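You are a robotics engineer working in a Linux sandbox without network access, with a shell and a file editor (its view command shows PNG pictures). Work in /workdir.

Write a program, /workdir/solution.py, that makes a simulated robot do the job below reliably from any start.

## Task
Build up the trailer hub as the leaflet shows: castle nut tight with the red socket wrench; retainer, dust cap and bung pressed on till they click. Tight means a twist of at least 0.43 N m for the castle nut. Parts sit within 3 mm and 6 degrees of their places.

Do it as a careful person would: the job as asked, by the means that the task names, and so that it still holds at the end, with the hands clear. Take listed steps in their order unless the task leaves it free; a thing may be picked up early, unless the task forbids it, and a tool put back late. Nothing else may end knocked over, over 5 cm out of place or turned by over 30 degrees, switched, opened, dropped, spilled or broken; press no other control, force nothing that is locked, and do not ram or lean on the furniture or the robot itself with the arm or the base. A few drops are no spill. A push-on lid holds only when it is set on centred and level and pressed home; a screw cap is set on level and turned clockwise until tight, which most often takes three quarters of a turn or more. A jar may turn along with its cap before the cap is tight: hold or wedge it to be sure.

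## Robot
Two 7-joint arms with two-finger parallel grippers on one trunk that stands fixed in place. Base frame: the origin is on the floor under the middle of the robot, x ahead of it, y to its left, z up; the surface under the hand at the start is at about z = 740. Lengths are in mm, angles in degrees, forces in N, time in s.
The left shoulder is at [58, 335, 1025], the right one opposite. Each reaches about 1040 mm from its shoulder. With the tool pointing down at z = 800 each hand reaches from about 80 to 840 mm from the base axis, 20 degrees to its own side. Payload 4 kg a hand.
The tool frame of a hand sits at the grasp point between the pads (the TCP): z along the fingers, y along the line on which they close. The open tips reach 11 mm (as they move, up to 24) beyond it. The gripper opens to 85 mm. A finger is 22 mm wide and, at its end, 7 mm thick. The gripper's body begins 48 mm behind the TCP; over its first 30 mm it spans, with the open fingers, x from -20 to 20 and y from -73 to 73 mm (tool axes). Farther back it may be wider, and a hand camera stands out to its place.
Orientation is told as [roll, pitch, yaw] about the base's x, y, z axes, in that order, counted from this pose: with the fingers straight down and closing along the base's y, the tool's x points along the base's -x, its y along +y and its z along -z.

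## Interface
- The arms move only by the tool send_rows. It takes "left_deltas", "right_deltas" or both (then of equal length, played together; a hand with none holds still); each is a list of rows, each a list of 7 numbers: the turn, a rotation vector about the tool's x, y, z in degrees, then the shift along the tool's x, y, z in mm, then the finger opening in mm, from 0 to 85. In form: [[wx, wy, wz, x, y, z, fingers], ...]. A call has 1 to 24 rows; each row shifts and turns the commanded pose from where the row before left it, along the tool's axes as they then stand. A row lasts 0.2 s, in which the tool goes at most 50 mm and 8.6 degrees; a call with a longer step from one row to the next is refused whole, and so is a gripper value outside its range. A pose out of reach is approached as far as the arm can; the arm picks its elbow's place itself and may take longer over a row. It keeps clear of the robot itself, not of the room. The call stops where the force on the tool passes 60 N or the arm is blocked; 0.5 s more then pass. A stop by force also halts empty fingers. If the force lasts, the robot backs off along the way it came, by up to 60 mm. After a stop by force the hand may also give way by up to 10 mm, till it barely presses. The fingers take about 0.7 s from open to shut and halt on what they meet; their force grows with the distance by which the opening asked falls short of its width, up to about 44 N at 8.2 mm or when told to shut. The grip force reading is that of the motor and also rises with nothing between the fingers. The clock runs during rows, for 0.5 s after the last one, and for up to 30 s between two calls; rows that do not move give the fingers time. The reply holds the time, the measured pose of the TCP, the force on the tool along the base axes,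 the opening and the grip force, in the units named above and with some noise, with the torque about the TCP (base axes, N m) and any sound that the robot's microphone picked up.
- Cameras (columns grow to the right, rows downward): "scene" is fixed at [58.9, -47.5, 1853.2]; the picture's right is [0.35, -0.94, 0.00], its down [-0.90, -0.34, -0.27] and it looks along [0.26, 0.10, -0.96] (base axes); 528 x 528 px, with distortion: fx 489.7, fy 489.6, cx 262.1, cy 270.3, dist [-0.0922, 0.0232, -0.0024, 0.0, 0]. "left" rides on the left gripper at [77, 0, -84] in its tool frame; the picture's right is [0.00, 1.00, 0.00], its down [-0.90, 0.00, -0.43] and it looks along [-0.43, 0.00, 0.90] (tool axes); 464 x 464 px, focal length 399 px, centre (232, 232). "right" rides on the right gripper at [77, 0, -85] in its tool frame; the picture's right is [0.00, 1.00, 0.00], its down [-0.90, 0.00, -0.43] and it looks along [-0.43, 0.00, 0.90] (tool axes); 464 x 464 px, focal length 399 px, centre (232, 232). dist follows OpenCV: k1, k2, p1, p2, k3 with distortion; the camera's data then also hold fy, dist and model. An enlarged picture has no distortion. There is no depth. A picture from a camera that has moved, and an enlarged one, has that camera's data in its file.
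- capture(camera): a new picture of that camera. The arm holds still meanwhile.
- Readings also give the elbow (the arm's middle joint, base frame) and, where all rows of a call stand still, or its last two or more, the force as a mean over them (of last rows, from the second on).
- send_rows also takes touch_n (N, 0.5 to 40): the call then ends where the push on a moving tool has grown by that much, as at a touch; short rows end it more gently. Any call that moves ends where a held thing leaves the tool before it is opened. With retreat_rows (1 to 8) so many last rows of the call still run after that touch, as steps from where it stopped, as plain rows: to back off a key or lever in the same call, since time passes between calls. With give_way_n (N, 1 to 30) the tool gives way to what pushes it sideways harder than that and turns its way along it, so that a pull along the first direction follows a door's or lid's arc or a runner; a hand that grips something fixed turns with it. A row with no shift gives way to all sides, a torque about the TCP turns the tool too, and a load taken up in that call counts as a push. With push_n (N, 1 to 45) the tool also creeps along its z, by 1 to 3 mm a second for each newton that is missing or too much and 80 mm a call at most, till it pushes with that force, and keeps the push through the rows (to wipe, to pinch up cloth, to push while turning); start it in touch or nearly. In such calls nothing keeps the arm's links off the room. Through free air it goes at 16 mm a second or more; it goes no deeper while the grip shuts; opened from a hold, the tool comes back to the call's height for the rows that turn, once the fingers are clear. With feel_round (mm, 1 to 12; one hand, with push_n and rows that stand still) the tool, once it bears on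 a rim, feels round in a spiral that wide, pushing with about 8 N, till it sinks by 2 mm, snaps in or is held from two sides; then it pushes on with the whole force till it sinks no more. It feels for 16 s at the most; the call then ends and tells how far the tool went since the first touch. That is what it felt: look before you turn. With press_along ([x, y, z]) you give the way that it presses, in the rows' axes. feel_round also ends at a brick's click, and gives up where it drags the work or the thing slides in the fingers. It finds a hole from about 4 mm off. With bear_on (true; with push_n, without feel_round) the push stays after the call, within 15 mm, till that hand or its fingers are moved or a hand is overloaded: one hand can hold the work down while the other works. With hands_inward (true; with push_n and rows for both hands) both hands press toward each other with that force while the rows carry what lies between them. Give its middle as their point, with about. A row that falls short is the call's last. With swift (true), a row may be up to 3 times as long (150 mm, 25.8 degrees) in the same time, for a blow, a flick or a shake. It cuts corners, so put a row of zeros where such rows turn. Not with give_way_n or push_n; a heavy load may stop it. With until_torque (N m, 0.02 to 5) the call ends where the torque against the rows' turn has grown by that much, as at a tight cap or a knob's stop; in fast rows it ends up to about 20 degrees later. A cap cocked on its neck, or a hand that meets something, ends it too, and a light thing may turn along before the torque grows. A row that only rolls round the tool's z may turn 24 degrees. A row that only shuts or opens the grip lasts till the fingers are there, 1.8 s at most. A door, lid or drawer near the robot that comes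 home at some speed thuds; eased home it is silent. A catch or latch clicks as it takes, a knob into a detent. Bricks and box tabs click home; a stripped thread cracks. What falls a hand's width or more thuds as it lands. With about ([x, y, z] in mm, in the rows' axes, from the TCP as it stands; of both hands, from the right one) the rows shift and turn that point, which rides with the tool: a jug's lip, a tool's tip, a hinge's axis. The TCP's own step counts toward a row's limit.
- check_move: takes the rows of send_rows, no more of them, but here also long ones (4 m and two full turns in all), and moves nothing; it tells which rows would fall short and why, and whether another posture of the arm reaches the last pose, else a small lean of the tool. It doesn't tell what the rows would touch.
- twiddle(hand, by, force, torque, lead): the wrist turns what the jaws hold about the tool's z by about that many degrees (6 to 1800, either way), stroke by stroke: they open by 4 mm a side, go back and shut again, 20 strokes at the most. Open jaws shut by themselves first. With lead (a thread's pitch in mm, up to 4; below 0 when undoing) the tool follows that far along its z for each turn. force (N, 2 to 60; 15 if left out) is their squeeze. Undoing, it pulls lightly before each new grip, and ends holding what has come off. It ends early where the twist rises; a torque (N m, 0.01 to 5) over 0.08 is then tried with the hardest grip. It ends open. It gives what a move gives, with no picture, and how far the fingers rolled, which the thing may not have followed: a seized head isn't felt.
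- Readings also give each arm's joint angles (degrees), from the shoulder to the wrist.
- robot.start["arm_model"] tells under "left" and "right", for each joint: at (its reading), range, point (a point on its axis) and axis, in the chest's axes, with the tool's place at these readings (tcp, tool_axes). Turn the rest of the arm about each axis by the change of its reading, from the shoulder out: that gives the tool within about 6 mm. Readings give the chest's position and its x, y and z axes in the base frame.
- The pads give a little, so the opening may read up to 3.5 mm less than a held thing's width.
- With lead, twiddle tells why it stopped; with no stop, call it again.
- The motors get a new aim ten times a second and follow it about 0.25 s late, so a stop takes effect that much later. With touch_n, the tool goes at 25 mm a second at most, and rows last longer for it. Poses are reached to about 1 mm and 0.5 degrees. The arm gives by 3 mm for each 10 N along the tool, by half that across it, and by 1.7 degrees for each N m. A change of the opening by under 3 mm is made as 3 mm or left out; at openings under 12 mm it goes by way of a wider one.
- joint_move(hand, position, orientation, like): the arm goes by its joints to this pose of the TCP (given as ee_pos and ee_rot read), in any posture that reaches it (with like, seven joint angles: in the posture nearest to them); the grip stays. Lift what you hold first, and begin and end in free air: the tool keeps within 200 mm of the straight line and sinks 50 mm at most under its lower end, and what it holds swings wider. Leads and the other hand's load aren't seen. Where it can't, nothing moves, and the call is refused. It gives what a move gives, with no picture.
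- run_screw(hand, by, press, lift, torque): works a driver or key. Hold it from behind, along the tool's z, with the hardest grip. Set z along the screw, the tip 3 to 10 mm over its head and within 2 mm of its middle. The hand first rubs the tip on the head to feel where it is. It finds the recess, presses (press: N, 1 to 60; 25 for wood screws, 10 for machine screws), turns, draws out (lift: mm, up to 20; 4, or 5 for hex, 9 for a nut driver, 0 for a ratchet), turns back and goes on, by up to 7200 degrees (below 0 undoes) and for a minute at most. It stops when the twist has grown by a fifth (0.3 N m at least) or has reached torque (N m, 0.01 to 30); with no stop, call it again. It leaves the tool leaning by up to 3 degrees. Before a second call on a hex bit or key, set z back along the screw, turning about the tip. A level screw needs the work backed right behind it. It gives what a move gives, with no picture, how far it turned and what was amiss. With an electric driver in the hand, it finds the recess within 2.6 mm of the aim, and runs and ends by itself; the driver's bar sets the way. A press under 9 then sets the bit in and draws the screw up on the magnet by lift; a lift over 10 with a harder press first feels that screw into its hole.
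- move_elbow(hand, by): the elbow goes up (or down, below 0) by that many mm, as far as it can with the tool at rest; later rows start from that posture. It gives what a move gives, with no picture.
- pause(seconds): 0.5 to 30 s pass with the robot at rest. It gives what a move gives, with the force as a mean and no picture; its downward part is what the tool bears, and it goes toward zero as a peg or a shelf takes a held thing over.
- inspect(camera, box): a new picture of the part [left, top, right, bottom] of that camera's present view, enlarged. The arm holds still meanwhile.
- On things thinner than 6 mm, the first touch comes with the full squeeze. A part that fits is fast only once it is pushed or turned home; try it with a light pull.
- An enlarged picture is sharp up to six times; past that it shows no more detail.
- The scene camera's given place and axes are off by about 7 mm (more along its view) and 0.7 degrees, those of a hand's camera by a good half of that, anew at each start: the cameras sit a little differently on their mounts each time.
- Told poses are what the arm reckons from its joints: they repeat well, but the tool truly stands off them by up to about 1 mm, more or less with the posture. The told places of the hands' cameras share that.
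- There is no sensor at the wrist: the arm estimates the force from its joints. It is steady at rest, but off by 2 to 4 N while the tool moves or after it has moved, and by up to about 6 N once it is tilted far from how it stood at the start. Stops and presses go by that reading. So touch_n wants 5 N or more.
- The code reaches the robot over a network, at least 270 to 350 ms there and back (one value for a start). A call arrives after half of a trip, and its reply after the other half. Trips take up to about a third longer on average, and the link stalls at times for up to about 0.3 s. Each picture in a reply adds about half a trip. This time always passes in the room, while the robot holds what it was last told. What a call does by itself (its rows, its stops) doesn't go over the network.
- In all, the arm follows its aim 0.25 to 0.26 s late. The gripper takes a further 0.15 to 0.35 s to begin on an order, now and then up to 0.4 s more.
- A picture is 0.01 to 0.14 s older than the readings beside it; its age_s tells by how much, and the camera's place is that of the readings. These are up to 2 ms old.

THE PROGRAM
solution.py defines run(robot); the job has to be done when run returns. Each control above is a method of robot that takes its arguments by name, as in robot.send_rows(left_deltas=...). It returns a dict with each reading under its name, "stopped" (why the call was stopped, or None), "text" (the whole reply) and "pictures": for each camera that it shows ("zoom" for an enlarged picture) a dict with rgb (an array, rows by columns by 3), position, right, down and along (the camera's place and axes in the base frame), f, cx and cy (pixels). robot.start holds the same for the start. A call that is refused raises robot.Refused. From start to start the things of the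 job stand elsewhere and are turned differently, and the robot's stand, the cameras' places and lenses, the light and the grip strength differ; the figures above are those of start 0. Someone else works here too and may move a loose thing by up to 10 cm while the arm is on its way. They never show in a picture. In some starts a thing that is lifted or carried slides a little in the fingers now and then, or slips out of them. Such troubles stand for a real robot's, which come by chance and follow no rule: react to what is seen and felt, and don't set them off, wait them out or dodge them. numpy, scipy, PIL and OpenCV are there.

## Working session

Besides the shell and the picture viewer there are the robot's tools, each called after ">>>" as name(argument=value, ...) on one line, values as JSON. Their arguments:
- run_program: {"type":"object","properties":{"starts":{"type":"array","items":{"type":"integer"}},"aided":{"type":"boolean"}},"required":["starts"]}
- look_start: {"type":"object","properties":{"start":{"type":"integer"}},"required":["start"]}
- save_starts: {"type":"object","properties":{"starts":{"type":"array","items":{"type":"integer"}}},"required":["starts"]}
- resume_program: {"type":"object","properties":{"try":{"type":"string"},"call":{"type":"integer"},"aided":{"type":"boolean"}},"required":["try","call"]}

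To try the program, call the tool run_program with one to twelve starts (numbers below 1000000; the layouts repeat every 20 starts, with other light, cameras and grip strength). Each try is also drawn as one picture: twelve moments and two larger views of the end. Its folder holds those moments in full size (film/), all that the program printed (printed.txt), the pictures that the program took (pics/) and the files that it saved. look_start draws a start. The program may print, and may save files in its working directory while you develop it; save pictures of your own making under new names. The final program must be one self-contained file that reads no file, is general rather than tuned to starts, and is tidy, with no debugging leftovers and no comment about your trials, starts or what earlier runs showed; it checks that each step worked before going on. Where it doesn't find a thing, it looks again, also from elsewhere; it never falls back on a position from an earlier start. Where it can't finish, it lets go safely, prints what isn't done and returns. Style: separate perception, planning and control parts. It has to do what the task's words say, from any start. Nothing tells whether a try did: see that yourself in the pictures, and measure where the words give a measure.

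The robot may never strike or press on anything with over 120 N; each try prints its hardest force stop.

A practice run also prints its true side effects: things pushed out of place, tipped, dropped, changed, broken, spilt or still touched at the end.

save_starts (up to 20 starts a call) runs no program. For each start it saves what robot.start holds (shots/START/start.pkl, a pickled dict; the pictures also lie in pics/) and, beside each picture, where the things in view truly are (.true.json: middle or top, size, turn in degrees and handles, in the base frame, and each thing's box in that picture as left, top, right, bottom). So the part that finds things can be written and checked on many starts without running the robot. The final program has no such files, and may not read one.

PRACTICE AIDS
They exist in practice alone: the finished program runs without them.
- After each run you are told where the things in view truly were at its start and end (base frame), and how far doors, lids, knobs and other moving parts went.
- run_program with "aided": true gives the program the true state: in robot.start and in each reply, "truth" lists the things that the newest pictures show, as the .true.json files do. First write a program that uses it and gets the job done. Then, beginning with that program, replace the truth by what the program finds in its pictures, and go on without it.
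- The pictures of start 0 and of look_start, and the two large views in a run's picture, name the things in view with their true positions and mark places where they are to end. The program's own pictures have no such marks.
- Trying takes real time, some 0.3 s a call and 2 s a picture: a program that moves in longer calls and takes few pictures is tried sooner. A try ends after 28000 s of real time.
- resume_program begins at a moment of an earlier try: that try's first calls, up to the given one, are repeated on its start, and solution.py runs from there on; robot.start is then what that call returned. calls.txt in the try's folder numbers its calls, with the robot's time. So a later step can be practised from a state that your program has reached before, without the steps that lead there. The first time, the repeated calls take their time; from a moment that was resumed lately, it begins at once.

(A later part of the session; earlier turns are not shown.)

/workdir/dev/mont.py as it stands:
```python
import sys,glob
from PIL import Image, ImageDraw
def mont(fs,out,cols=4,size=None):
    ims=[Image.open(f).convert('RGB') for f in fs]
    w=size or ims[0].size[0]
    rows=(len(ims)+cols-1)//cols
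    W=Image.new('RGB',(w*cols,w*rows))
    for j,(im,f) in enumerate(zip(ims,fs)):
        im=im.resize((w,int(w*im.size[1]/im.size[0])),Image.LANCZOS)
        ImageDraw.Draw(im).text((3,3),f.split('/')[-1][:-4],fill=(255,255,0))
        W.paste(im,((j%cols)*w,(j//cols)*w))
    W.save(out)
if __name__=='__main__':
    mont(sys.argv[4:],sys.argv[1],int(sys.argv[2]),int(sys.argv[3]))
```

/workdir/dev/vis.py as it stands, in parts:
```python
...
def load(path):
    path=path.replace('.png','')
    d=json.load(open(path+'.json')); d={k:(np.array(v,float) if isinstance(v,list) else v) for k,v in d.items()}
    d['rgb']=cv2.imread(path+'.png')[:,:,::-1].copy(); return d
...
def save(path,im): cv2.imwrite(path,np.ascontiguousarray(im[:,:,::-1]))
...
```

>>> resume_program(try="015_start4", call=208, aided=true)

```text
start 4: the program ran to its end; ended at 505 s after 25 calls; force stops 0; side effects: axle wrench is still touched; picture: runs/022_start4/film.png
truly, at the start (base frame, mm): grease seal middle [396.0, 99.0, 744.0], turned 150.0 degrees; large bearing middle [388.0, -45.0, 747.0], turned 68.0 degrees; hub casting middle [472.0, 335.0, 775.0], turned 36.0 degrees; small bearing middle [485.0, 169.0, 747.0], turned 5.0 degrees; spindle washer middle [420.0, -140.0, 760.0], turned -90.0 degrees; castle nut middle [371.0, -218.0, 747.0], turned 163.0 degrees; nut retainer middle [573.0, -216.0, 746.0], turned 108.0 degrees; dust cap middle [481.0, -246.0, 759.0], turned -21.0 degrees; rubber bung middle [573.0, -145.0, 747.0], turned 88.0 degrees; red socket wrench middle [537.0, -368.0, 779.0], turned -104.0 degrees
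truly, at the end (base frame, mm): hub casting middle [530.0, 0.0, 825.0], turned 90.0 degrees; small bearing middle [530.0, 0.0, 847.0], turned 45.0 degrees; spindle washer middle [530.0, 0.0, 857.0], turned -107.0 degrees; castle nut middle [530.0, 0.0, 866.0], turned 92.0 degrees; nut retainer middle [573.0, -216.0, 746.0], turned 108.0 degrees; dust cap middle [481.0, -246.0, 759.0], turned -21.0 degrees; rubber bung middle [573.0, -145.0, 747.0], turned 88.0 degrees; red socket wrench middle [529.0, -1.0, 933.0], turned 155.0 degrees; trailer hub leaflet middle [823.0, -62.0, 873.0], turned -90.0 degrees
[529.4  -0.6 901.9] [0.7, 0.7, -89.0] [-0.5  0.7 -0.5] 0.12 34.7 None [([530.0, 0.0, 899.0], -89.0, 1)] [] [([530.0, 0.0, 825.0], 93.0, 0)]
[529.3  -0.8 901.7] [0.0, 1.2, -138.4] [ 0.9  3.  -0.4] 0.53 34.7 None [([530.0, 0.0, 898.0], -137.0, 0)] [] [([530.0, 0.0, 825.0], 93.0, 0)]
[528.4  -0.3 902.3] [-0.5, 0.6, 171.2] [ 1.2  1.5 -2.7] 0.59 34.7 None [([530.0, 0.0, 898.0], -163.0, 0)] [] [([530.0, 0.0, 825.0], 92.0, 0)]
[529.5  -0.7 902.4] [-1.1, 0.3, 124.7] [ 0.3  2.1 -0.7] 0.08 34.7 stopped in row 10 (right hand): the torque grew by the amount asked; the commanded pose is now the measured one [([530.0, -1.0, 898.0], 161.0, 0)] [] [([530.0, 0.0, 825.0], 91.0, 0)]
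[529.6  -0.8 902.8] [-1.1, 0.3, 125.9] [-1.3  1.4 -0.4] 0.13 34.7 None [([530.0, -1.0, 898.0], 163.0, 0)] [] [([530.0, 0.0, 825.0], 91.0, 0)]
[529.6  -0.5 903.1] [-1.1, 0.5, 123.1] [-1.   0.   0.9] 1.42 34.7 None [([530.0, 0.0, 899.0], 159.0, 0)] [] [([530.0, 0.0, 825.0], 91.0, 0)]
[529.6  -0.5 903. ] [-1.1, 0.4, 118.4] [-0.7 -0.8  1.1] 1.56 34.7 None [([530.0, 0.0, 898.0], 155.0, 0)] [] [([530.0, 0.0, 825.0], 91.0, 0)]
[529.6  -0.5 903. ] [-1.1, 0.4, 113.4] [ 1.5 -0.7  2.2] 1.68 34.7 None [([530.0, 0.0, 898.0], 150.0, 0)] [] [([530.0, 0.0, 825.0], 90.0, 0)]
[529.7  -0.7 902.4] [-1.4, -0.1, 113.0] [-0.3  0.7 -0.6] 0.14 34.7 None [([530.0, -1.0, 898.0], 150.0, 1)] [] [([530.0, 0.0, 825.0], 90.0, 0)]
[529.5  -0.8 902.5] [-1.3, 0.0, 115.9] [-1.5 -0.3 -1.2] 0.09 34.7 None [([530.0, -1.0, 898.0], 152.0, 0)] [] [([530.0, 0.0, 825.0], 90.0, 0)]
[529.7  -0.5 902.6] [-1.2, 0.2, 117.8] [ 0.9  3.  -1.1] -0.13 34.7 None [([530.0, 0.0, 898.0], 155.0, 0)] [] [([530.0, 0.0, 825.0], 90.0, 0)]
[528.8  -1.1 938. ] [-1.1, 0.2, 118.3] [ 0.  -1.6 -3.3] 0.04 34.7 None [([529.0, -1.0, 933.0], 155.0, 0)] [([530.0, 0.0, 866.0], 92.0, 0)] [([530.0, 0.0, 825.0], 90.0, 0)]
```

```bash
cd /workdir; cat runs/022*/printed.txt; cat > /tmp/cl2.py <<'EOF'
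import sys,pickle,glob; sys.path.insert(0,'dev')
from vis import *
ims=[]
for f in sorted(glob.glob('runs/021*/log.pkl'))[:6]:
    d=pickle.load(open(f,'rb')); by={i['name']:i for i in d['log'] if i['tag']=='close'}
    im=by['castle nut']['pic']['rgb']; h=im.shape[0]; ims.append(cv2.resize(im[h//5:-h//5,h//5:-h//5],(420,420),interpolation=cv2.INTER_CUBIC)); print(im.shape)
save('pics/m.png',np.vstack([np.hstack(ims[:3]),np.hstack(ims[3:])]))
EOF
python3 /tmp/cl2.py
```

```text
[529.4  -0.6 901.9] [0.7, 0.7, -89.0] [-0.5  0.7 -0.5] 0.12 34.7 None [([530.0, 0.0, 899.0], -89.0, 1)] [] [([530.0, 0.0, 825.0], 93.0, 0)]
[529.3  -0.8 901.7] [0.0, 1.2, -138.4] [ 0.9  3.  -0.4] 0.53 34.7 None [([530.0, 0.0, 898.0], -137.0, 0)] [] [([530.0, 0.0, 825.0], 93.0, 0)]
[528.4  -0.3 902.3] [-0.5, 0.6, 171.2] [ 1.2  1.5 -2.7] 0.59 34.7 None [([530.0, 0.0, 898.0], -163.0, 0)] [] [([530.0, 0.0, 825.0], 92.0, 0)]
[529.5  -0.7 902.4] [-1.1, 0.3, 124.7] [ 0.3  2.1 -0.7] 0.08 34.7 stopped in row 10 (right hand): the torque grew by the amount asked; the commanded pose is now the measured one [([530.0, -1.0, 898.0], 161.0, 0)] [] [([530.0, 0.0, 825.0], 91.0, 0)]
[529.6  -0.8 902.8] [-1.1, 0.3, 125.9] [-1.3  1.4 -0.4] 0.13 34.7 None [([530.0, -1.0, 898.0], 163.0, 0)] [] [([530.0, 0.0, 825.0], 91.0, 0)]
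[529.6  -0.5 903.1] [-1.1, 0.5, 123.1] [-1.   0.   0.9] 1.42 34.7 None [([530.0, 0.0, 899.0], 159.0, 0)] [] [([530.0, 0.0, 825.0], 91.0, 0)]
[529.6  -0.5 903. ] [-1.1, 0.4, 118.4] [-0.7 -0.8  1.1] 1.56 34.7 None [([530.0, 0.0, 898.0], 155.0, 0)] [] [([530.0, 0.0, 825.0], 91.0, 0)]
[529.6  -0.5 903. ] [-1.1, 0.4, 113.4] [ 1.5 -0.7  2.2] 1.68 34.7 None [([530.0, 0.0, 898.0], 150.0, 0)] [] [([530.0, 0.0, 825.0], 90.0, 0)]
[529.7  -0.7 902.4] [-1.4, -0.1, 113.0] [-0.3  0.7 -0.6] 0.14 34.7 None [([530.0, -1.0, 898.0], 150.0, 1)] [] [([530.0, 0.0, 825.0], 90.0, 0)]
[529.5  -0.8 902.5] [-1.3, 0.0, 115.9] [-1.5 -0.3 -1.2] 0.09 34.7 None [([530.0, -1.0, 898.0], 152.0, 0)] [] [([530.0, 0.0, 825.0], 90.0, 0)]
[529.7  -0.5 902.6] [-1.2, 0.2, 117.8] [ 0.9  3.  -1.1] -0.13 34.7 None [([530.0, 0.0, 898.0], 155.0, 0)] [] [([530.0, 0.0, 825.0], 90.0, 0)]
[528.8  -1.1 938. ] [-1.1, 0.2, 118.3] [ 0.  -1.6 -3.3] 0.04 34.7 None [([529.0, -1.0, 933.0], 155.0, 0)] [([530.0, 0.0, 866.0], 92.0, 0)] [([530.0, 0.0, 825.0], 90.0, 0)]
(464, 464, 3)
(464, 464, 3)
(464, 464, 3)
(464, 464, 3)
(464, 464, 3)
(464, 464, 3)
```

View /workdir/pics/m.png

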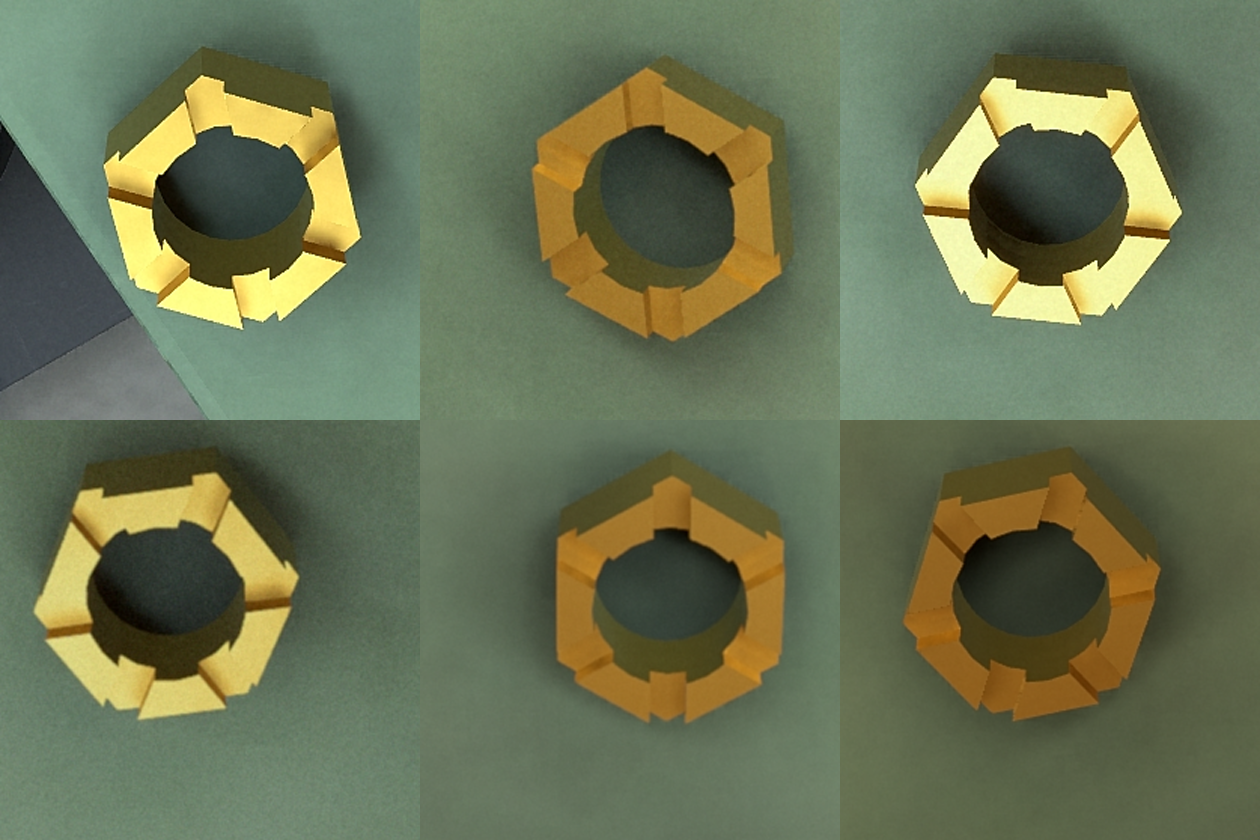

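```bash
cd /workdir; ls runs/015_start4/pics | grep png | head -8; ls runs/017_start4/pics | grep png | tr '\n' ' '; python3 dev/mont.py pics/m.png 4 400 $(ls runs/015_start4/pics/*.png | sed -n '1,3p') $(ls runs/022_start4/pics/*right.png | tail -1) $(ls runs/017_start4/pics/*zoom.png) $(ls runs/018_start4/pics/*zoom.png | head -1) $(ls runs/011_start4/pics/*zoom.png | tail -4)
```

```text
247_right.png
248_zoom.png
250_right.png
252_right.png
253_zoom.png
255_right.png
257_right.png
259_right.png
337_right.png 343_right.png 351_right.png 355_right.png 361_right.png 366_right.png 368_right.png 370_right.png 372_right.png 374_right.png 377_right.png 379_right.png 383_right.png 384_zoom.png 387_right.png 393_right.png 399_right.png 402_right.png 404_right.png 406_right.png 408_right.png 410_right.png 412_right.png 416_right.png 417_zoom.png 420_right.png 426_right.png 433_right.png 435_right.png 437_right.png 439_right.png 441_right.png 443_right.png 445_right.png 449_right.png 450_zoom.png 
```

View /workdir/pics/m.png

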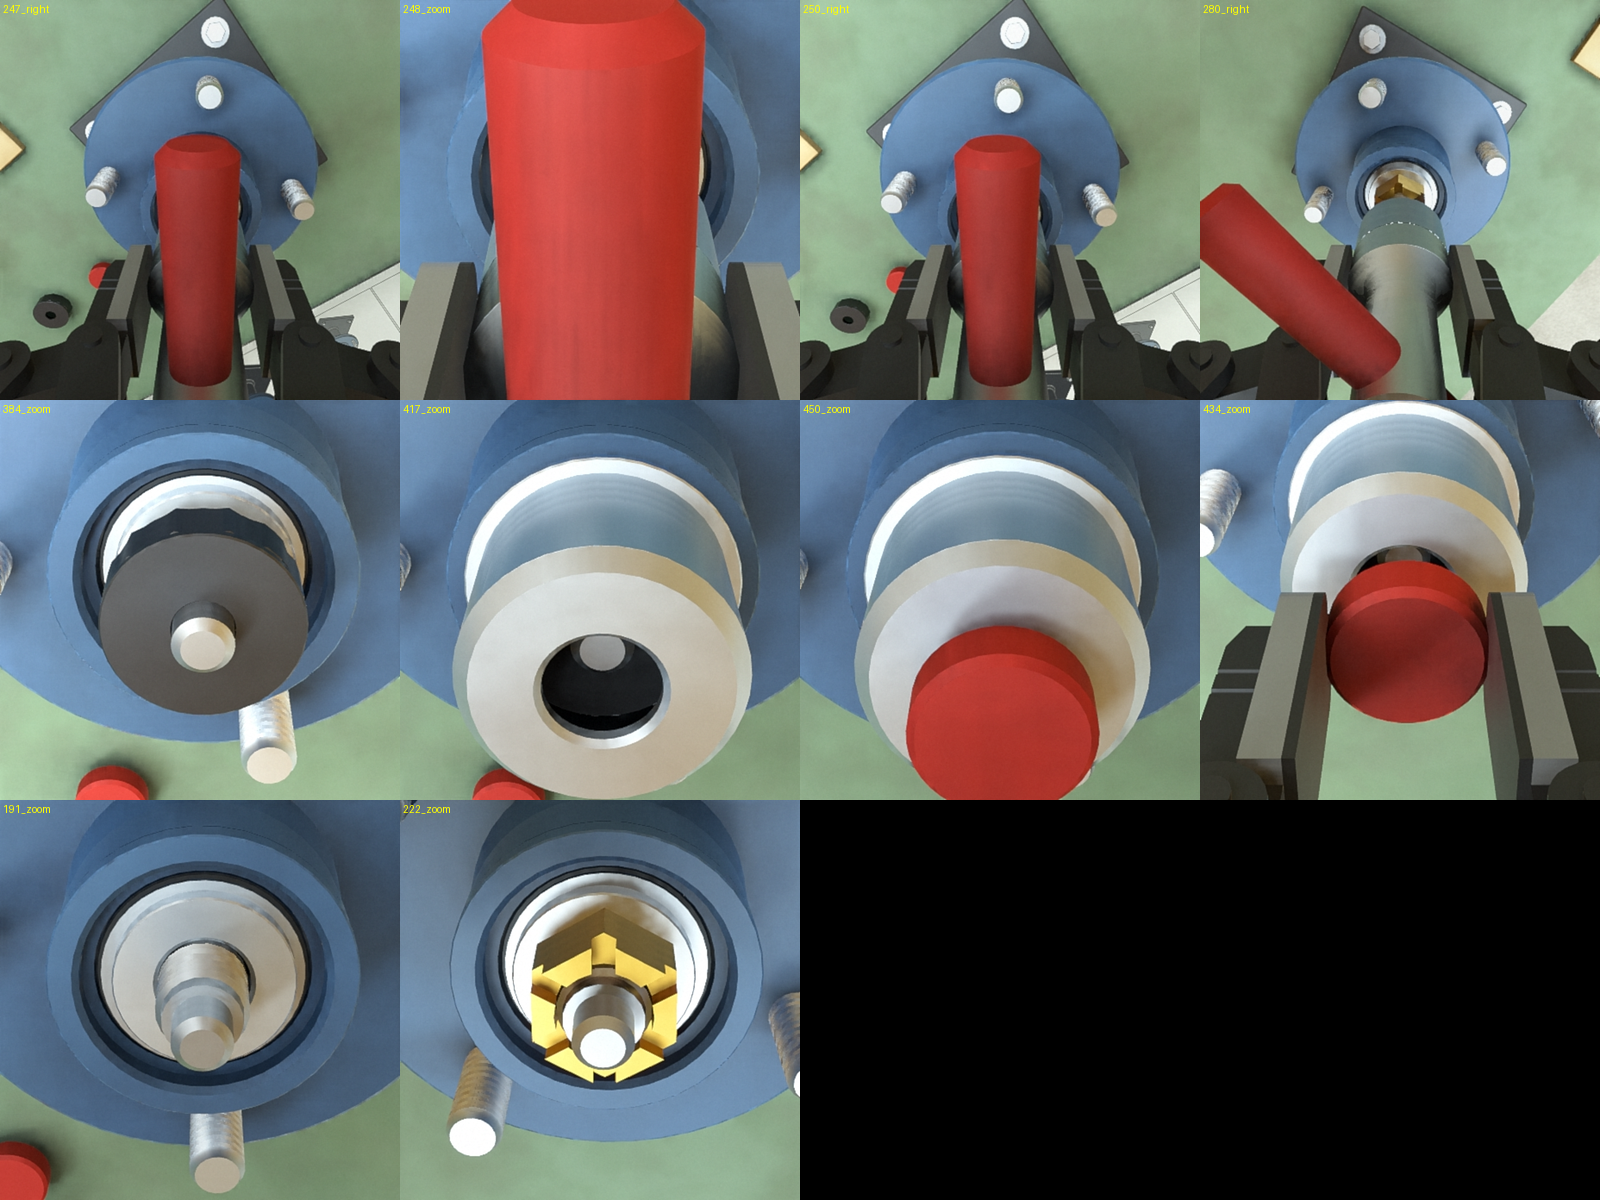

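```bash
cd /workdir; ls; ls dev src runs | head -100; cat dev/ctl.py; cat dev/collect.py; cat dev/vis.py
```

```text
dev
pics
runs
shots
solution.py
src
start0
dev:
collect.py
ctl.py
lib0.py
mont.py
vis.py

runs:
002_start0
003_start4
004_start4
005_start4
006_start4
007_start4
008_start4
009_start4
010_start4
011_start4
012_start4
013_start4
014_start4
015_start4
016_start4
017_start4
018_start4
019_start0
019_start16
020_start4
021_start100
021_start121
021_start142
021_start163
021_start185
021_start207
021_start228
021_start249
021_start271
021_start292
021_start314
021_start338
022_start4

src:
import numpy as np, pickle
from dataclasses import dataclass, field, replace
from scipy.spatial.transform import Rotation
np.set_printoptions(precision=2,suppress=True,linewidth=200)
HAND_DOWN = np.diag([-1.0, 1.0, -1.0])
def turn(v): return Rotation.from_rotvec(v, degrees=True).as_matrix()
def turn_of(m): return Rotation.from_matrix(m).as_rotvec(degrees=True)
@dataclass(frozen=True)
class Pose:
    pos: np.ndarray
    yaw: float
    lean: np.ndarray = field(default_factory=lambda: np.zeros(3))
    @property
    def rot(self): return turn([0,0,self.yaw]) @ HAND_DOWN @ turn(self.lean)
    def towards(self, o, t): return Pose(self.pos+t*(o.pos-self.pos), self.yaw+t*(o.yaw-self.yaw), self.lean+t*(o.lean-self.lean))
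def P(x,y,z,yaw,ly=0.): return Pose(np.array([x,y,z],float),float(yaw),np.array([0,ly,0.]))
class Arm:
    def __init__(s, robot, side):
        s.robot, s.side = robot, side; s.sign = 1 if side=='left' else -1
        s.shoulder=np.array([58,335.*s.sign,1025]); s.read(robot.start); s.aim=s.pose; s.grip=85.
        p=robot.start['pictures'][side]; R=s.pose.rot
        s.cam=R.T@(p['position']-s.pose.pos); s.camR=R.T@np.stack([p['right'],p['down'],p['along']],1); s.f=p['f']
    def az(s,p): return np.degrees(np.arctan2(p[1]-s.shoulder[1],p[0]-s.shoulder[0]))
    def read(s,r):
        pos=np.array(r[s.side+'_ee_pos'],float); R=Rotation.from_euler('xyz',r[s.side+'_ee_rot'],degrees=True).as_matrix()@HAND_DOWN
        s.q=r[s.side+'_joint angles']; s.F=np.array(r[s.side+'_contact_force'])
        x,y,z,w=Rotation.from_matrix(R@HAND_DOWN).as_quat(); yaw=np.degrees(2*np.arctan2(z,w))
        near=s.az(pos)+s.sign*175-s.q[6]*(1 if s.sign>0 else -1)
        yaw=near+(yaw-near+180)%360-180
        s.pose=Pose(pos,yaw,turn_of((turn([0,0,yaw])@HAND_DOWN).T@R))
    def rows(s,t,step=45,ts=8.3):
        a=s.aim; n=int(np.ceil(max(1,np.linalg.norm(t.pos-a.pos)/step,np.hypot(t.yaw-a.yaw,np.linalg.norm(t.lean-a.lean))/ts)))
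        ps=[a.towards(t,i/n) for i in range(n+1)]
        return [[*map(float,turn_of(p.rot.T@q.rot)),*map(float,p.rot.T@(q.pos-p.pos)),float(s.grip)] for p,q in zip(ps,ps[1:])]
    def go(s,t,**kw):
        rows=s.rows(t,**kw)
        for i in range(0,len(rows),24):
            r=s.robot.send_rows(**{s.side+'_deltas':rows[i:i+24]}); s.read(r)
            if r['stopped']: break
        err=np.linalg.norm(s.pose.pos-t.pos)
        s.aim=s.pose if r['stopped'] or err>3 else t
        if err>4 or r["stopped"]: print(s.side,t.pos,round(t.yaw),t.lean[1],'err %.1f'%err,'yaw %.1f'%s.pose.yaw,s.q,r['stopped'] or '',[l for l in r['text'].split('\n') if 'short' in l or 'reach' in l], 't',r['time'])
        return r
    def zoom(s,C,rad):
        R=s.pose.rot; d=s.camR.T@(R.T@(np.array(C)-s.pose.pos)-s.cam); u=232+s.f*d[:2]/d[2]; h=s.f*rad/d[2]
        return s.robot.inspect(camera=s.side,box=[int(max(0,u[0]-h)),int(max(0,u[1]-h)),int(min(464,u[0]+h)),int(min(464,u[1]+h))])['pictures']['zoom']
import numpy as np, pickle
from dataclasses import dataclass, field, replace
from scipy.spatial.transform import Rotation
np.set_printoptions(precision=2,suppress=True,linewidth=200)
HAND_DOWN = np.diag([-1.0, 1.0, -1.0])
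def turn(v): return Rotation.from_rotvec(v, degrees=True).as_matrix()
def turn_of(m): return Rotation.from_matrix(m).as_rotvec(degrees=True)
@dataclass(frozen=True)
class Pose:
    pos: np.ndarray
    yaw: float
    lean: np.ndarray = field(default_factory=lambda: np.zeros(3))
    @property
    def rot(self): return turn([0,0,self.yaw]) @ HAND_DOWN @ turn(self.lean)
    def towards(self, o, t): return Pose(self.pos+t*(o.pos-self.pos), self.yaw+t*(o.yaw-self.yaw), self.lean+t*(o.lean-self.lean))
def P(x,y,z,yaw,ly=0.): return Pose(np.array([x,y,z],float),float(yaw),np.array([0,ly,0.]))
class Arm:
    def __init__(s, robot, side):
        s.robot, s.side = robot, side; s.sign = 1 if side=='left' else -1
        s.shoulder=np.array([58,335.*s.sign,1025]); s.read(robot.start); s.aim=s.pose; s.grip=85.
        p=robot.start['pictures'][side]; R=s.pose.rot
        s.cam=R.T@(p['position']-s.pose.pos); s.camR=R.T@np.stack([p['right'],p['down'],p['along']],1); s.f=p['f']
    def az(s,p): return np.degrees(np.arctan2(p[1]-s.shoulder[1],p[0]-s.shoulder[0]))
    def read(s,r):
        pos=np.array(r[s.side+'_ee_pos'],float); R=Rotation.from_euler('xyz',r[s.side+'_ee_rot'],degrees=True).as_matrix()@HAND_DOWN
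        s.q=r[s.side+'_joint angles']; s.F=np.array(r[s.side+'_contact_force'])
        x,y,z,w=Rotation.from_matrix(R@HAND_DOWN).as_quat(); yaw=np.degrees(2*np.arctan2(z,w))
        near=s.az(pos)+s.sign*175-s.q[6]*(1 if s.sign>0 else -1)
        yaw=near+(yaw-near+180)%360-180
        s.pose=Pose(pos,yaw,turn_of((turn([0,0,yaw])@HAND_DOWN).T@R))
    def rows(s,t,step=45,ts=8.3):
        a=s.aim; n=int(np.ceil(max(1,np.linalg.norm(t.pos-a.pos)/step,np.hypot(t.yaw-a.yaw,np.linalg.norm(t.lean-a.lean))/ts)))
        ps=[a.towards(t,i/n) for i in range(n+1)]
        return [[*map(float,turn_of(p.rot.T@q.rot)),*map(float,p.rot.T@(q.pos-p.pos)),float(s.grip)] for p,q in zip(ps,ps[1:])]
    def go(s,t,**kw):
        rows=s.rows(t,**kw)
        for i in range(0,len(rows),24):
            r=s.robot.send_rows(**{s.side+'_deltas':rows[i:i+24]}); s.read(r)
            if r['stopped']: break
        err=np.linalg.norm(s.pose.pos-t.pos)
        s.aim=s.pose if r['stopped'] or err>3 else t
        if err>4 or r["stopped"]: print(s.side,t.pos,round(t.yaw),t.lean[1],'err %.1f'%err,'yaw %.1f'%s.pose.yaw,s.q,r['stopped'] or '',[l for l in r['text'].split('\n') if 'short' in l or 'reach' in l], 't',r['time'])
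        return r
    def zoom(s,C,rad):
        R=s.pose.rot; d=s.camR.T@(R.T@(np.array(C)-s.pose.pos)-s.cam); u=232+s.f*d[:2]/d[2]; h=s.f*rad/d[2]
        return s.robot.inspect(camera=s.side,box=[int(max(0,u[0]-h)),int(max(0,u[1]-h)),int(min(464,u[0]+h)),int(min(464,u[1]+h))])['pictures']['zoom']
def run(robot):
    L,Rr=Arm(robot,'left'),Arm(robot,'right'); T={}; log=[]
    def keep(tag,A,pic,**k): log.append(dict(tag=tag,side=A.side,pic=pic,pos=A.pose.pos,rot=A.pose.rot,yaw=A.pose.yaw,**k))
    def cap(tag,A):
        r=robot.capture(camera=A.side); keep(tag,A,r['pictures'][A.side])
        for t in r['truth']: T[t['name']]=t
    def park(A):
        A.go(P(A.aim.pos[0],A.aim.pos[1],max(A.aim.pos[2],1040),A.aim.yaw,A.aim.lean[1])); A.go(P(330,520*A.sign,1100,180*A.sign))
    for A in (L,Rr):
        A.go(P(400,380*A.sign,1130,90*A.sign)); park(A)
    for A in (L,Rr):
        for y in (380,130):
            A.go(P(530,y*A.sign,1120,180*A.sign,25.5)); cap('survey',A)
        if 'spindle washer' not in T or A is L: park(A)
    park(Rr)
    S=np.array(T['spindle washer']['centre'][:2])+[110,140]; S=np.round(S/10)*10
    for A in (L,Rr):
        for k,psi in enumerate((180,60,300)):
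            yaw=A.az(S)+A.sign*psi; d=-np.array([np.cos(np.radians(yaw)),np.sin(np.radians(yaw))])
            if k==0: A.go(P(*(S+40*d),990,yaw))
            A.go(P(*(S+40*d),950,yaw)); cap('calib',A)
            if k==0: keep('tip',A,A.zoom([*S,875],22))
        for n,t in list(T.items()):
            c=np.array(t['centre'])
            if 'leaflet' in n or (c[1]>S[1]-50)!=(A is L): continue
            psi=180 if c[0]<480 else 60
            yaw=A.az(c)+A.sign*psi; z=t['foot_top_z'][1]
            A.go(P(*A.aim.pos[:2],960,A.aim.yaw)); A.go(P(*c[:2],960,yaw))
            A.go(P(*c[:2],915 if np.hypot(*(c[:2]-S))<150 or z>800 else 880,yaw)); keep('close',A,A.zoom([c[0],c[1],z],max(t['size'][:2])/2+22),name=n)
        park(A)
    pickle.dump(dict(log=log,T=T,S=S),open('log.pkl','wb'))
import json,numpy as np,cv2
def load(path):
    path=path.replace('.png','')
    d=json.load(open(path+'.json')); d={k:(np.array(v,float) if isinstance(v,list) else v) for k,v in d.items()}
    d['rgb']=cv2.imread(path+'.png')[:,:,::-1].copy(); return d
def proj(pic,P):
    d=np.asarray(P,float)-pic['position']; z=d@pic['along']
    return np.stack([pic['cx']+pic['f']*(d@pic['right'])/z,pic['cy']+pic['f']*(d@pic['down'])/z],-1)
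def ray(pic,u):
    u=np.asarray(u,float)
    return pic['along']+np.multiply.outer((u[...,0]-pic['cx'])/pic['f'],pic['right'])+np.multiply.outer((u[...,1]-pic['cy'])/pic['f'],pic['down'])
def onz(pic,u,z):
    d=ray(pic,u); return pic['position']+d*((z-pic['position'][2])/d[...,2])[...,None]
def tri(pics,us):
    A=np.zeros((3,3));b=np.zeros(3)
    for p,u in zip(pics,us):
        d=ray(p,u); d/=np.linalg.norm(d); M=np.eye(3)-np.outer(d,d); A+=M; b+=M@p['position']
    return np.linalg.solve(A,b)
def rectify(pic,c,half_w,z0,z1,s=6):
    """picture on the vertical plane through c facing the camera"""
    v=np.array([c[0],c[1]])-pic['position'][:2]; v/=np.linalg.norm(v); e=np.array([v[1],-v[0],0])
    a=np.arange(-half_w,half_w,1/s); z=np.arange(z1,z0,-1/s)
    P=np.array([c[0],c[1],0])+a[None,:,None]*e+z[:,None,None]*np.array([0,0,1.])
    u=proj(pic,P).astype(np.float32)-0.5
    im=cv2.remap(pic['rgb'],u[...,0],u[...,1],cv2.INTER_CUBIC)
    for zz in range(int(np.ceil(z0/5)*5),int(z1),5):
        y=int((z1-zz)*s); cv2.line(im,(0,y),(25 if zz%10==0 else 12,y),(255,255,0),1)
        if zz%10==0: cv2.putText(im,str(zz),(27,y+4),0,0.4,(255,255,0),1)
    for aa in range(-int(half_w//5)*5,int(half_w),5):
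        x=int((aa+half_w)*s); cv2.line(im,(x,0),(x,20 if aa%10==0 else 10),(255,255,0),1)
    return im
def circles(pic,c,rz,k=2):
    im=cv2.resize(pic['rgb'],None,fx=k,fy=k,interpolation=cv2.INTER_CUBIC)
    t=np.linspace(0,2*np.pi,60)
    for r,z in rz:
        u=proj(pic,np.stack([c[0]+r*np.cos(t),c[1]+r*np.sin(t),z+0*t],-1))*k
        for q in u: cv2.circle(im,(int(q[0]),int(q[1])),1,(255,0,255),-1)
    return im
def save(path,im): cv2.imwrite(path,np.ascontiguousarray(im[:,:,::-1]))
from scipy.spatial.transform import Rotation as Rot
def fix(pic,x):
    Rc=np.stack([pic['right'],pic['down'],pic['along']],1); R2=Rc@Rot.from_rotvec(x[3:6],degrees=True).as_matrix()
    return dict(pic,position=pic['position']+Rc@np.array(x[:3]),right=R2[:,0],down=R2[:,1],along=R2[:,2])
CAL4={'left':[-2.14,3.74,0.01,0.07,-0.02,0.03],'right':[-0.52,-1.28,6.57,-0.16,0.03,0.1]}
```

```bash
cd /workdir; cat /tmp/cal.py; cat solution.py | head -150; cat dev/mont.py
```

```text
import sys,pickle; sys.path.insert(0,'/workdir/dev')
from vis import *
from scipy.ndimage import map_coordinates
from scipy.optimize import least_squares
from scipy.spatial.transform import Rotation as Rot
np.set_printoptions(precision=2,suppress=True,linewidth=200)
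items=pickle.load(open('runs/004_start4/log.pkl','rb'))
def bolt_px(pic,P):
    g=pic['rgb'].astype(float).mean(2)
    u=proj(pic,P); s=pic['f']/np.linalg.norm(P-pic['position'])
    for it in range(3):
        yy,xx=np.mgrid[:464,:464]+0.5
        m=(np.hypot(xx-u[0],yy-u[1])<s*(14 if it==0 else 11.5))&(g>130)&(np.abs(pic['rgb'][...,1].astype(int)-pic['rgb'][...,0])<18)
        if m.sum()<30: return None
        u=np.array([xx[m].mean(),yy[m].mean()])
    c=onz(pic,u,P[2]); t=np.linspace(0,2*np.pi,40,endpoint=False); r=np.arange(7,12,0.1)
    Q=c+np.stack([np.outer(np.cos(t),r),np.outer(np.sin(t),r),np.zeros((40,len(r)))],-1)
    uu=proj(pic,Q); v=map_coordinates(g,[uu[...,1]-.5,uu[...,0]-.5],order=3)
    d=-np.gradient(v,axis=1); k=d.argmax(1); 
    e=Q[np.arange(40),k]
    o=least_squares(lambda x:np.hypot(*(e[:,:2]-x[:2]).T)-x[2],[*c[:2],9.3],loss='soft_l1',f_scale=.1)
    if np.abs(o.fun).mean()>0.2: return None
    return proj(pic,[*o.x[:2],P[2]]),o.x[2]
sq=np.array([[1,1],[1,-1],[-1,1],[-1,-1.]])
for side in ('left','right'):
    obs=[]
    its=[i for i in items if i['side']==side]
    for j,it in enumerate(its):
        pic=it['pic']
        Rc=np.stack([pic['right'],pic['down'],pic['along']],1)
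        if j<3: print('mount',it['R'].T@(pic['position']-it['p']),Rot.from_matrix(it['R'].T@Rc).as_rotvec(degrees=True),pic['f'],pic['cx'],pic['position'],pic['right'])
        for b in range(4):
            o=bolt_px(pic,np.array([*(np.array([530,0])+54*sq[b]),751.]))
            if o: obs.append((j,b,o[0],o[1]))
    print(len(obs),np.mean([o[3] for o in obs]))
    def cam(pic,x):
        Rc=np.stack([pic['right'],pic['down'],pic['along']],1); R2=Rc@Rot.from_rotvec(x[3:6],degrees=True).as_matrix()
        return dict(position=pic['position']+Rc@x[:3],right=R2[:,0],down=R2[:,1],along=R2[:,2],f=pic['f']*(1+x[11]/100),cx=pic['cx'],cy=pic['cy'])
    def res(x,fix):
        out=[]
        for j,b,u,_ in obs:
            c,s=np.cos(np.radians(x[9])),np.sin(np.radians(x[9]))
            P=np.array([*(x[6:8]+x[10]*np.array([[c,-s],[s,c]])@sq[b]),x[8]])
            out.append(proj(cam(its[j]['pic'],x),P)-u)
        return np.r_[np.ravel(out),x[11]*fix]
    for fix in (100,0):
        o=least_squares(res,[0,0,0,0,0,0,530,0,751,0,54,0],args=(fix,))
        print(side,o.x,'rms',np.sqrt((o.fun**2).mean()))
    r=o.fun[:-1].reshape(-1,2)
    for j in range(len(its)):
        k=[i for i,ob in enumerate(obs) if ob[0]==j]
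        print(j,len(k),r[k].mean(0),r[k].std(0))
import numpy as np, time
from scipy.spatial.transform import Rotation as Rot
R0=np.diag([-1.,1.,-1.])
def rpy2R(rpy): return Rot.from_euler('xyz',rpy,degrees=True).as_matrix()@R0
def R2rpy(R): return Rot.from_matrix(R@R0).as_euler('xyz',degrees=True)
class Arm:
    def __init__(s,robot,side):
        s.r=robot; s.side=side; s.upd(robot.start); s.p=s.mp.copy(); s.R=s.mR.copy(); s.g=min(85,s.op)
    def upd(s,r):
        s.last=r
        s.mp=np.array(r[s.side+'_ee_pos'],float); s.mR=rpy2R(r[s.side+'_ee_rot']); s.op=r[s.side+'_opening']
        s.F=np.array(r[s.side+'_contact_force']); s.q=r[s.side+'_joint angles']
    def rows(s,p,R,g,step=40,astep=8):
        rv=Rot.from_matrix(s.R.T@R).as_rotvec(degrees=True)
        n=max(1,int(np.ceil(max(np.linalg.norm(p-s.p)/step,np.linalg.norm(rv)/astep))))
        out=[]; Rc=s.R.copy(); d=(p-s.p)/n
        for i in range(n):
            out.append([*(rv/n),*(Rc.T@d),g]); Rc=Rc@Rot.from_rotvec(rv/n,degrees=True).as_matrix()
        return [[float(x) for x in r] for r in out]
    def send(s,rows,**kw):
        r=s.r.send_rows(**{s.side+'_deltas':rows},**kw); s.upd(r); return r
    def go(s,p=None,R=None,g=None,step=40,astep=8,quiet=False,**kw):
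        p=s.p if p is None else np.array(p,float); R=s.R if R is None else R; g=s.g if g is None else g
        rows=s.rows(p,R,g,step,astep); s.g=g
        for i in range(0,len(rows),24):
            r=s.send(rows[i:i+24],**kw)
            if r['stopped']: break
        if r['stopped'] or kw: s.p=s.mp.copy(); s.R=s.mR.copy()
        else: s.p=p.copy(); s.R=R.copy()
        if not quiet: print(s.side,'go',np.round(p,1),'->',s.mp,r[s.side+'_ee_rot'],'F',s.F,'op',s.op,'stop',r['stopped'],'q',s.q,list(r.get('pictures',{})))
        return r
    def jm(s,p,R,**kw):
        r=s.r.joint_move(hand=s.side,position=[float(x) for x in p],orientation=[float(x) for x in R2rpy(R)],**kw); s.upd(r); s.p=s.mp.copy(); s.R=s.mR.copy()
        print(s.side,'jm',np.round(p,1),'->',s.mp,r[s.side+'_ee_rot'],'stop',r['stopped'],'q',s.q)
        return r
def proj(pic,P):
    d=np.asarray(P,float)-pic['position']
    z=d@pic['along']
    return np.stack([pic['cx']+pic['f']*(d@pic['right'])/z,pic['cy']+pic['f']*(d@pic['down'])/z],-1)
CAM=np.array([77,0,-84.5]); ALONG=np.array([-0.43,0,0.903])
def lookpose(P,dist,rpy):
    R=rpy2R(rpy)
    return np.array(P,float)-R@(CAM+dist*ALONG),R
def zoom(robot,side,P,rad,pic=None):
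    pic=pic or robot.capture(camera=side)['pictures'][side]
    u=proj(pic,P); z=(np.array(P)-pic['position'])@pic['along']; h=rad*pic['f']/z
    box=[int(max(0,u[0]-h)),int(max(0,u[1]-h)),int(min(464,u[0]+h)),int(min(464,u[1]+h))]
    return robot.inspect(camera=side,box=box)['pictures']['zoom']
import pickle
class Log:
    def __init__(s): s.items=[]
    def add(s,**k): s.items.append(k)
    def save(s,n='log.pkl'): pickle.dump(s.items,open(n,'wb'))
def trim(A,p,R,n=1,verbose=False):
    for i in range(n):
        rv=Rot.from_matrix(A.mR.T@R).as_rotvec(degrees=True); d=A.mR.T@(np.array(p)-A.mp)
        A.send([[float(x) for x in (*rv,*d,A.g)],[0,0,0,0,0,0,float(A.g)]])
        if verbose: print('   trim',np.round(A.mp-p,2),np.round(Rot.from_matrix(A.mR@R.T).as_rotvec(degrees=True),2))
    A.p=np.array(p,float);A.R=R
np.set_printoptions(precision=2,suppress=True,linewidth=200)
def reach(w): return 11+(np.sqrt(57.15**2-(w/2-4.9)**2)-43.0)*13/13.9
def show(tag,A,r):
    keys=[l for l in r['text'].split('\n') if not l.startswith(('left_','right_','chest','time')) and 'joints allow' not in l]
    print('  ',tag,'t',r.get('time'),A.mp,r[A.side+'_ee_rot'],'F',A.F,'M',r[A.side+'_moment'],'op',A.op,'gf',r[A.side+'_grasp_force'],keys)
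def grip(A,g,n=1):
    A.g=g; r=A.send([[0,0,0,0,0,0,float(g)]]*n); show('grip %g'%g,A,r); return r
def down(A,dz,touch=6,step=3,**kw):
    r=A.go(A.p-[0,0,dz],step=step,quiet=True,touch_n=touch,**kw); show('down',A,r); return r
def truth(r,n):
    return [(t['centre'],t['yaw'],t['tilt']) for t in r.get('truth',[]) if t['name']==n]
def push(A,n,rows=6,**kw):
    r=A.send([[0,0,0,0,0,0,float(A.g)]]*rows,push_n=n,**kw); A.p=A.mp.copy(); show('push %g'%n,A,r); return r
def creep(A,dz,step=1.5,fmax=45,tag=None):
    z0=A.p[2]
    while A.p[2]>z0-dz:
        r=A.send([[0,0,0,0,0,float(step),float(A.g)]]); A.p=A.p-[0,0,step]; show('creep cmd %.1f'%A.p[2],A,r)
        if r['stopped'] or A.F[2]>fmax: break
    return r
def mk(robot,A,S):
    def tr(*ns):
        r=robot.capture(camera=A.side); print([(n,truth(r,n)) for n in ns]); return r
    def pick(n,xy,w,ztip,R,close=0):
        A.go([A.p[0],A.p[1],max(A.p[2],940)],quiet=True)
        A.go([*xy,940],R,g=min(85,w+20),quiet=True); tr(n)
        z=ztip+reach(w)
        A.go([*xy,z+20],quiet=True); A.go([*xy,z],step=8,quiet=True); trim(A,[*xy,z],R,1,True)
        grip(A,close)
        A.go([*xy,z+25],step=10,quiet=True); tr(n)
        A.go([*xy,940],quiet=True)
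        return z
    def look(n,z=925):
        A.go([S[0],S[1],z],quiet=True,step=15); grip(A,85)
        r=tr(n)
        zoom(robot,A.side,[S[0],S[1],870],35,r['pictures'][A.side])
    return tr,pick,look
def newarm(robot,side,g=85):
    A=Arm.__new__(Arm); A.r=robot; A.side=side; A.g=g
    A.upd(robot.pause(seconds=0.5)); A.p=A.mp.copy(); A.R=A.mR.copy(); return A
def run(robot):
    A=newarm(robot,'right',0)
    S=np.array([530.9,-0.74,0]); 
    tr,pick,look=mk(robot,A,S)
    def st(r):
        t=robot.capture(camera='right'); print(A.mp,r['right_ee_rot'],A.F,r['right_moment'][2],A.op,r['stopped'],truth(t,'red socket wrench'),truth(t,'castle nut'),truth(t,'hub casting'))
    for i in range(4):
        r=A.send([[0,0,5.,0,0,0,0]]*10,until_torque=0.9); st(r)
        if r['stopped']: break
    r=robot.pause(seconds=1); A.upd(r); st(r)
    for i in range(6):
        r=A.send([[0,0,2.5,0,0,0,0]]*2); st(r)
        if r['right_moment'][2]>1.6: break
    for i in range(3):
        r=A.send([[0,0,-2.5,0,0,0,0]]); st(r)
    r=A.send([[0,0,0,0,0,-5,0]]*7); st(r)
import sys,glob
from PIL import Image, ImageDraw
def mont(fs,out,cols=4,size=None):
    ims=[Image.open(f).convert('RGB') for f in fs]
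    w=size or ims[0].size[0]
    rows=(len(ims)+cols-1)//cols
    W=Image.new('RGB',(w*cols,w*rows))
    for j,(im,f) in enumerate(zip(ims,fs)):
        im=im.resize((w,int(w*im.size[1]/im.size[0])),Image.LANCZOS)
        ImageDraw.Draw(im).text((3,3),f.split('/')[-1][:-4],fill=(255,255,0))
        W.paste(im,((j%cols)*w,(j//cols)*w))
    W.save(out)
if __name__=='__main__':
    mont(sys.argv[4:],sys.argv[1],int(sys.argv[2]),int(sys.argv[3]))
```

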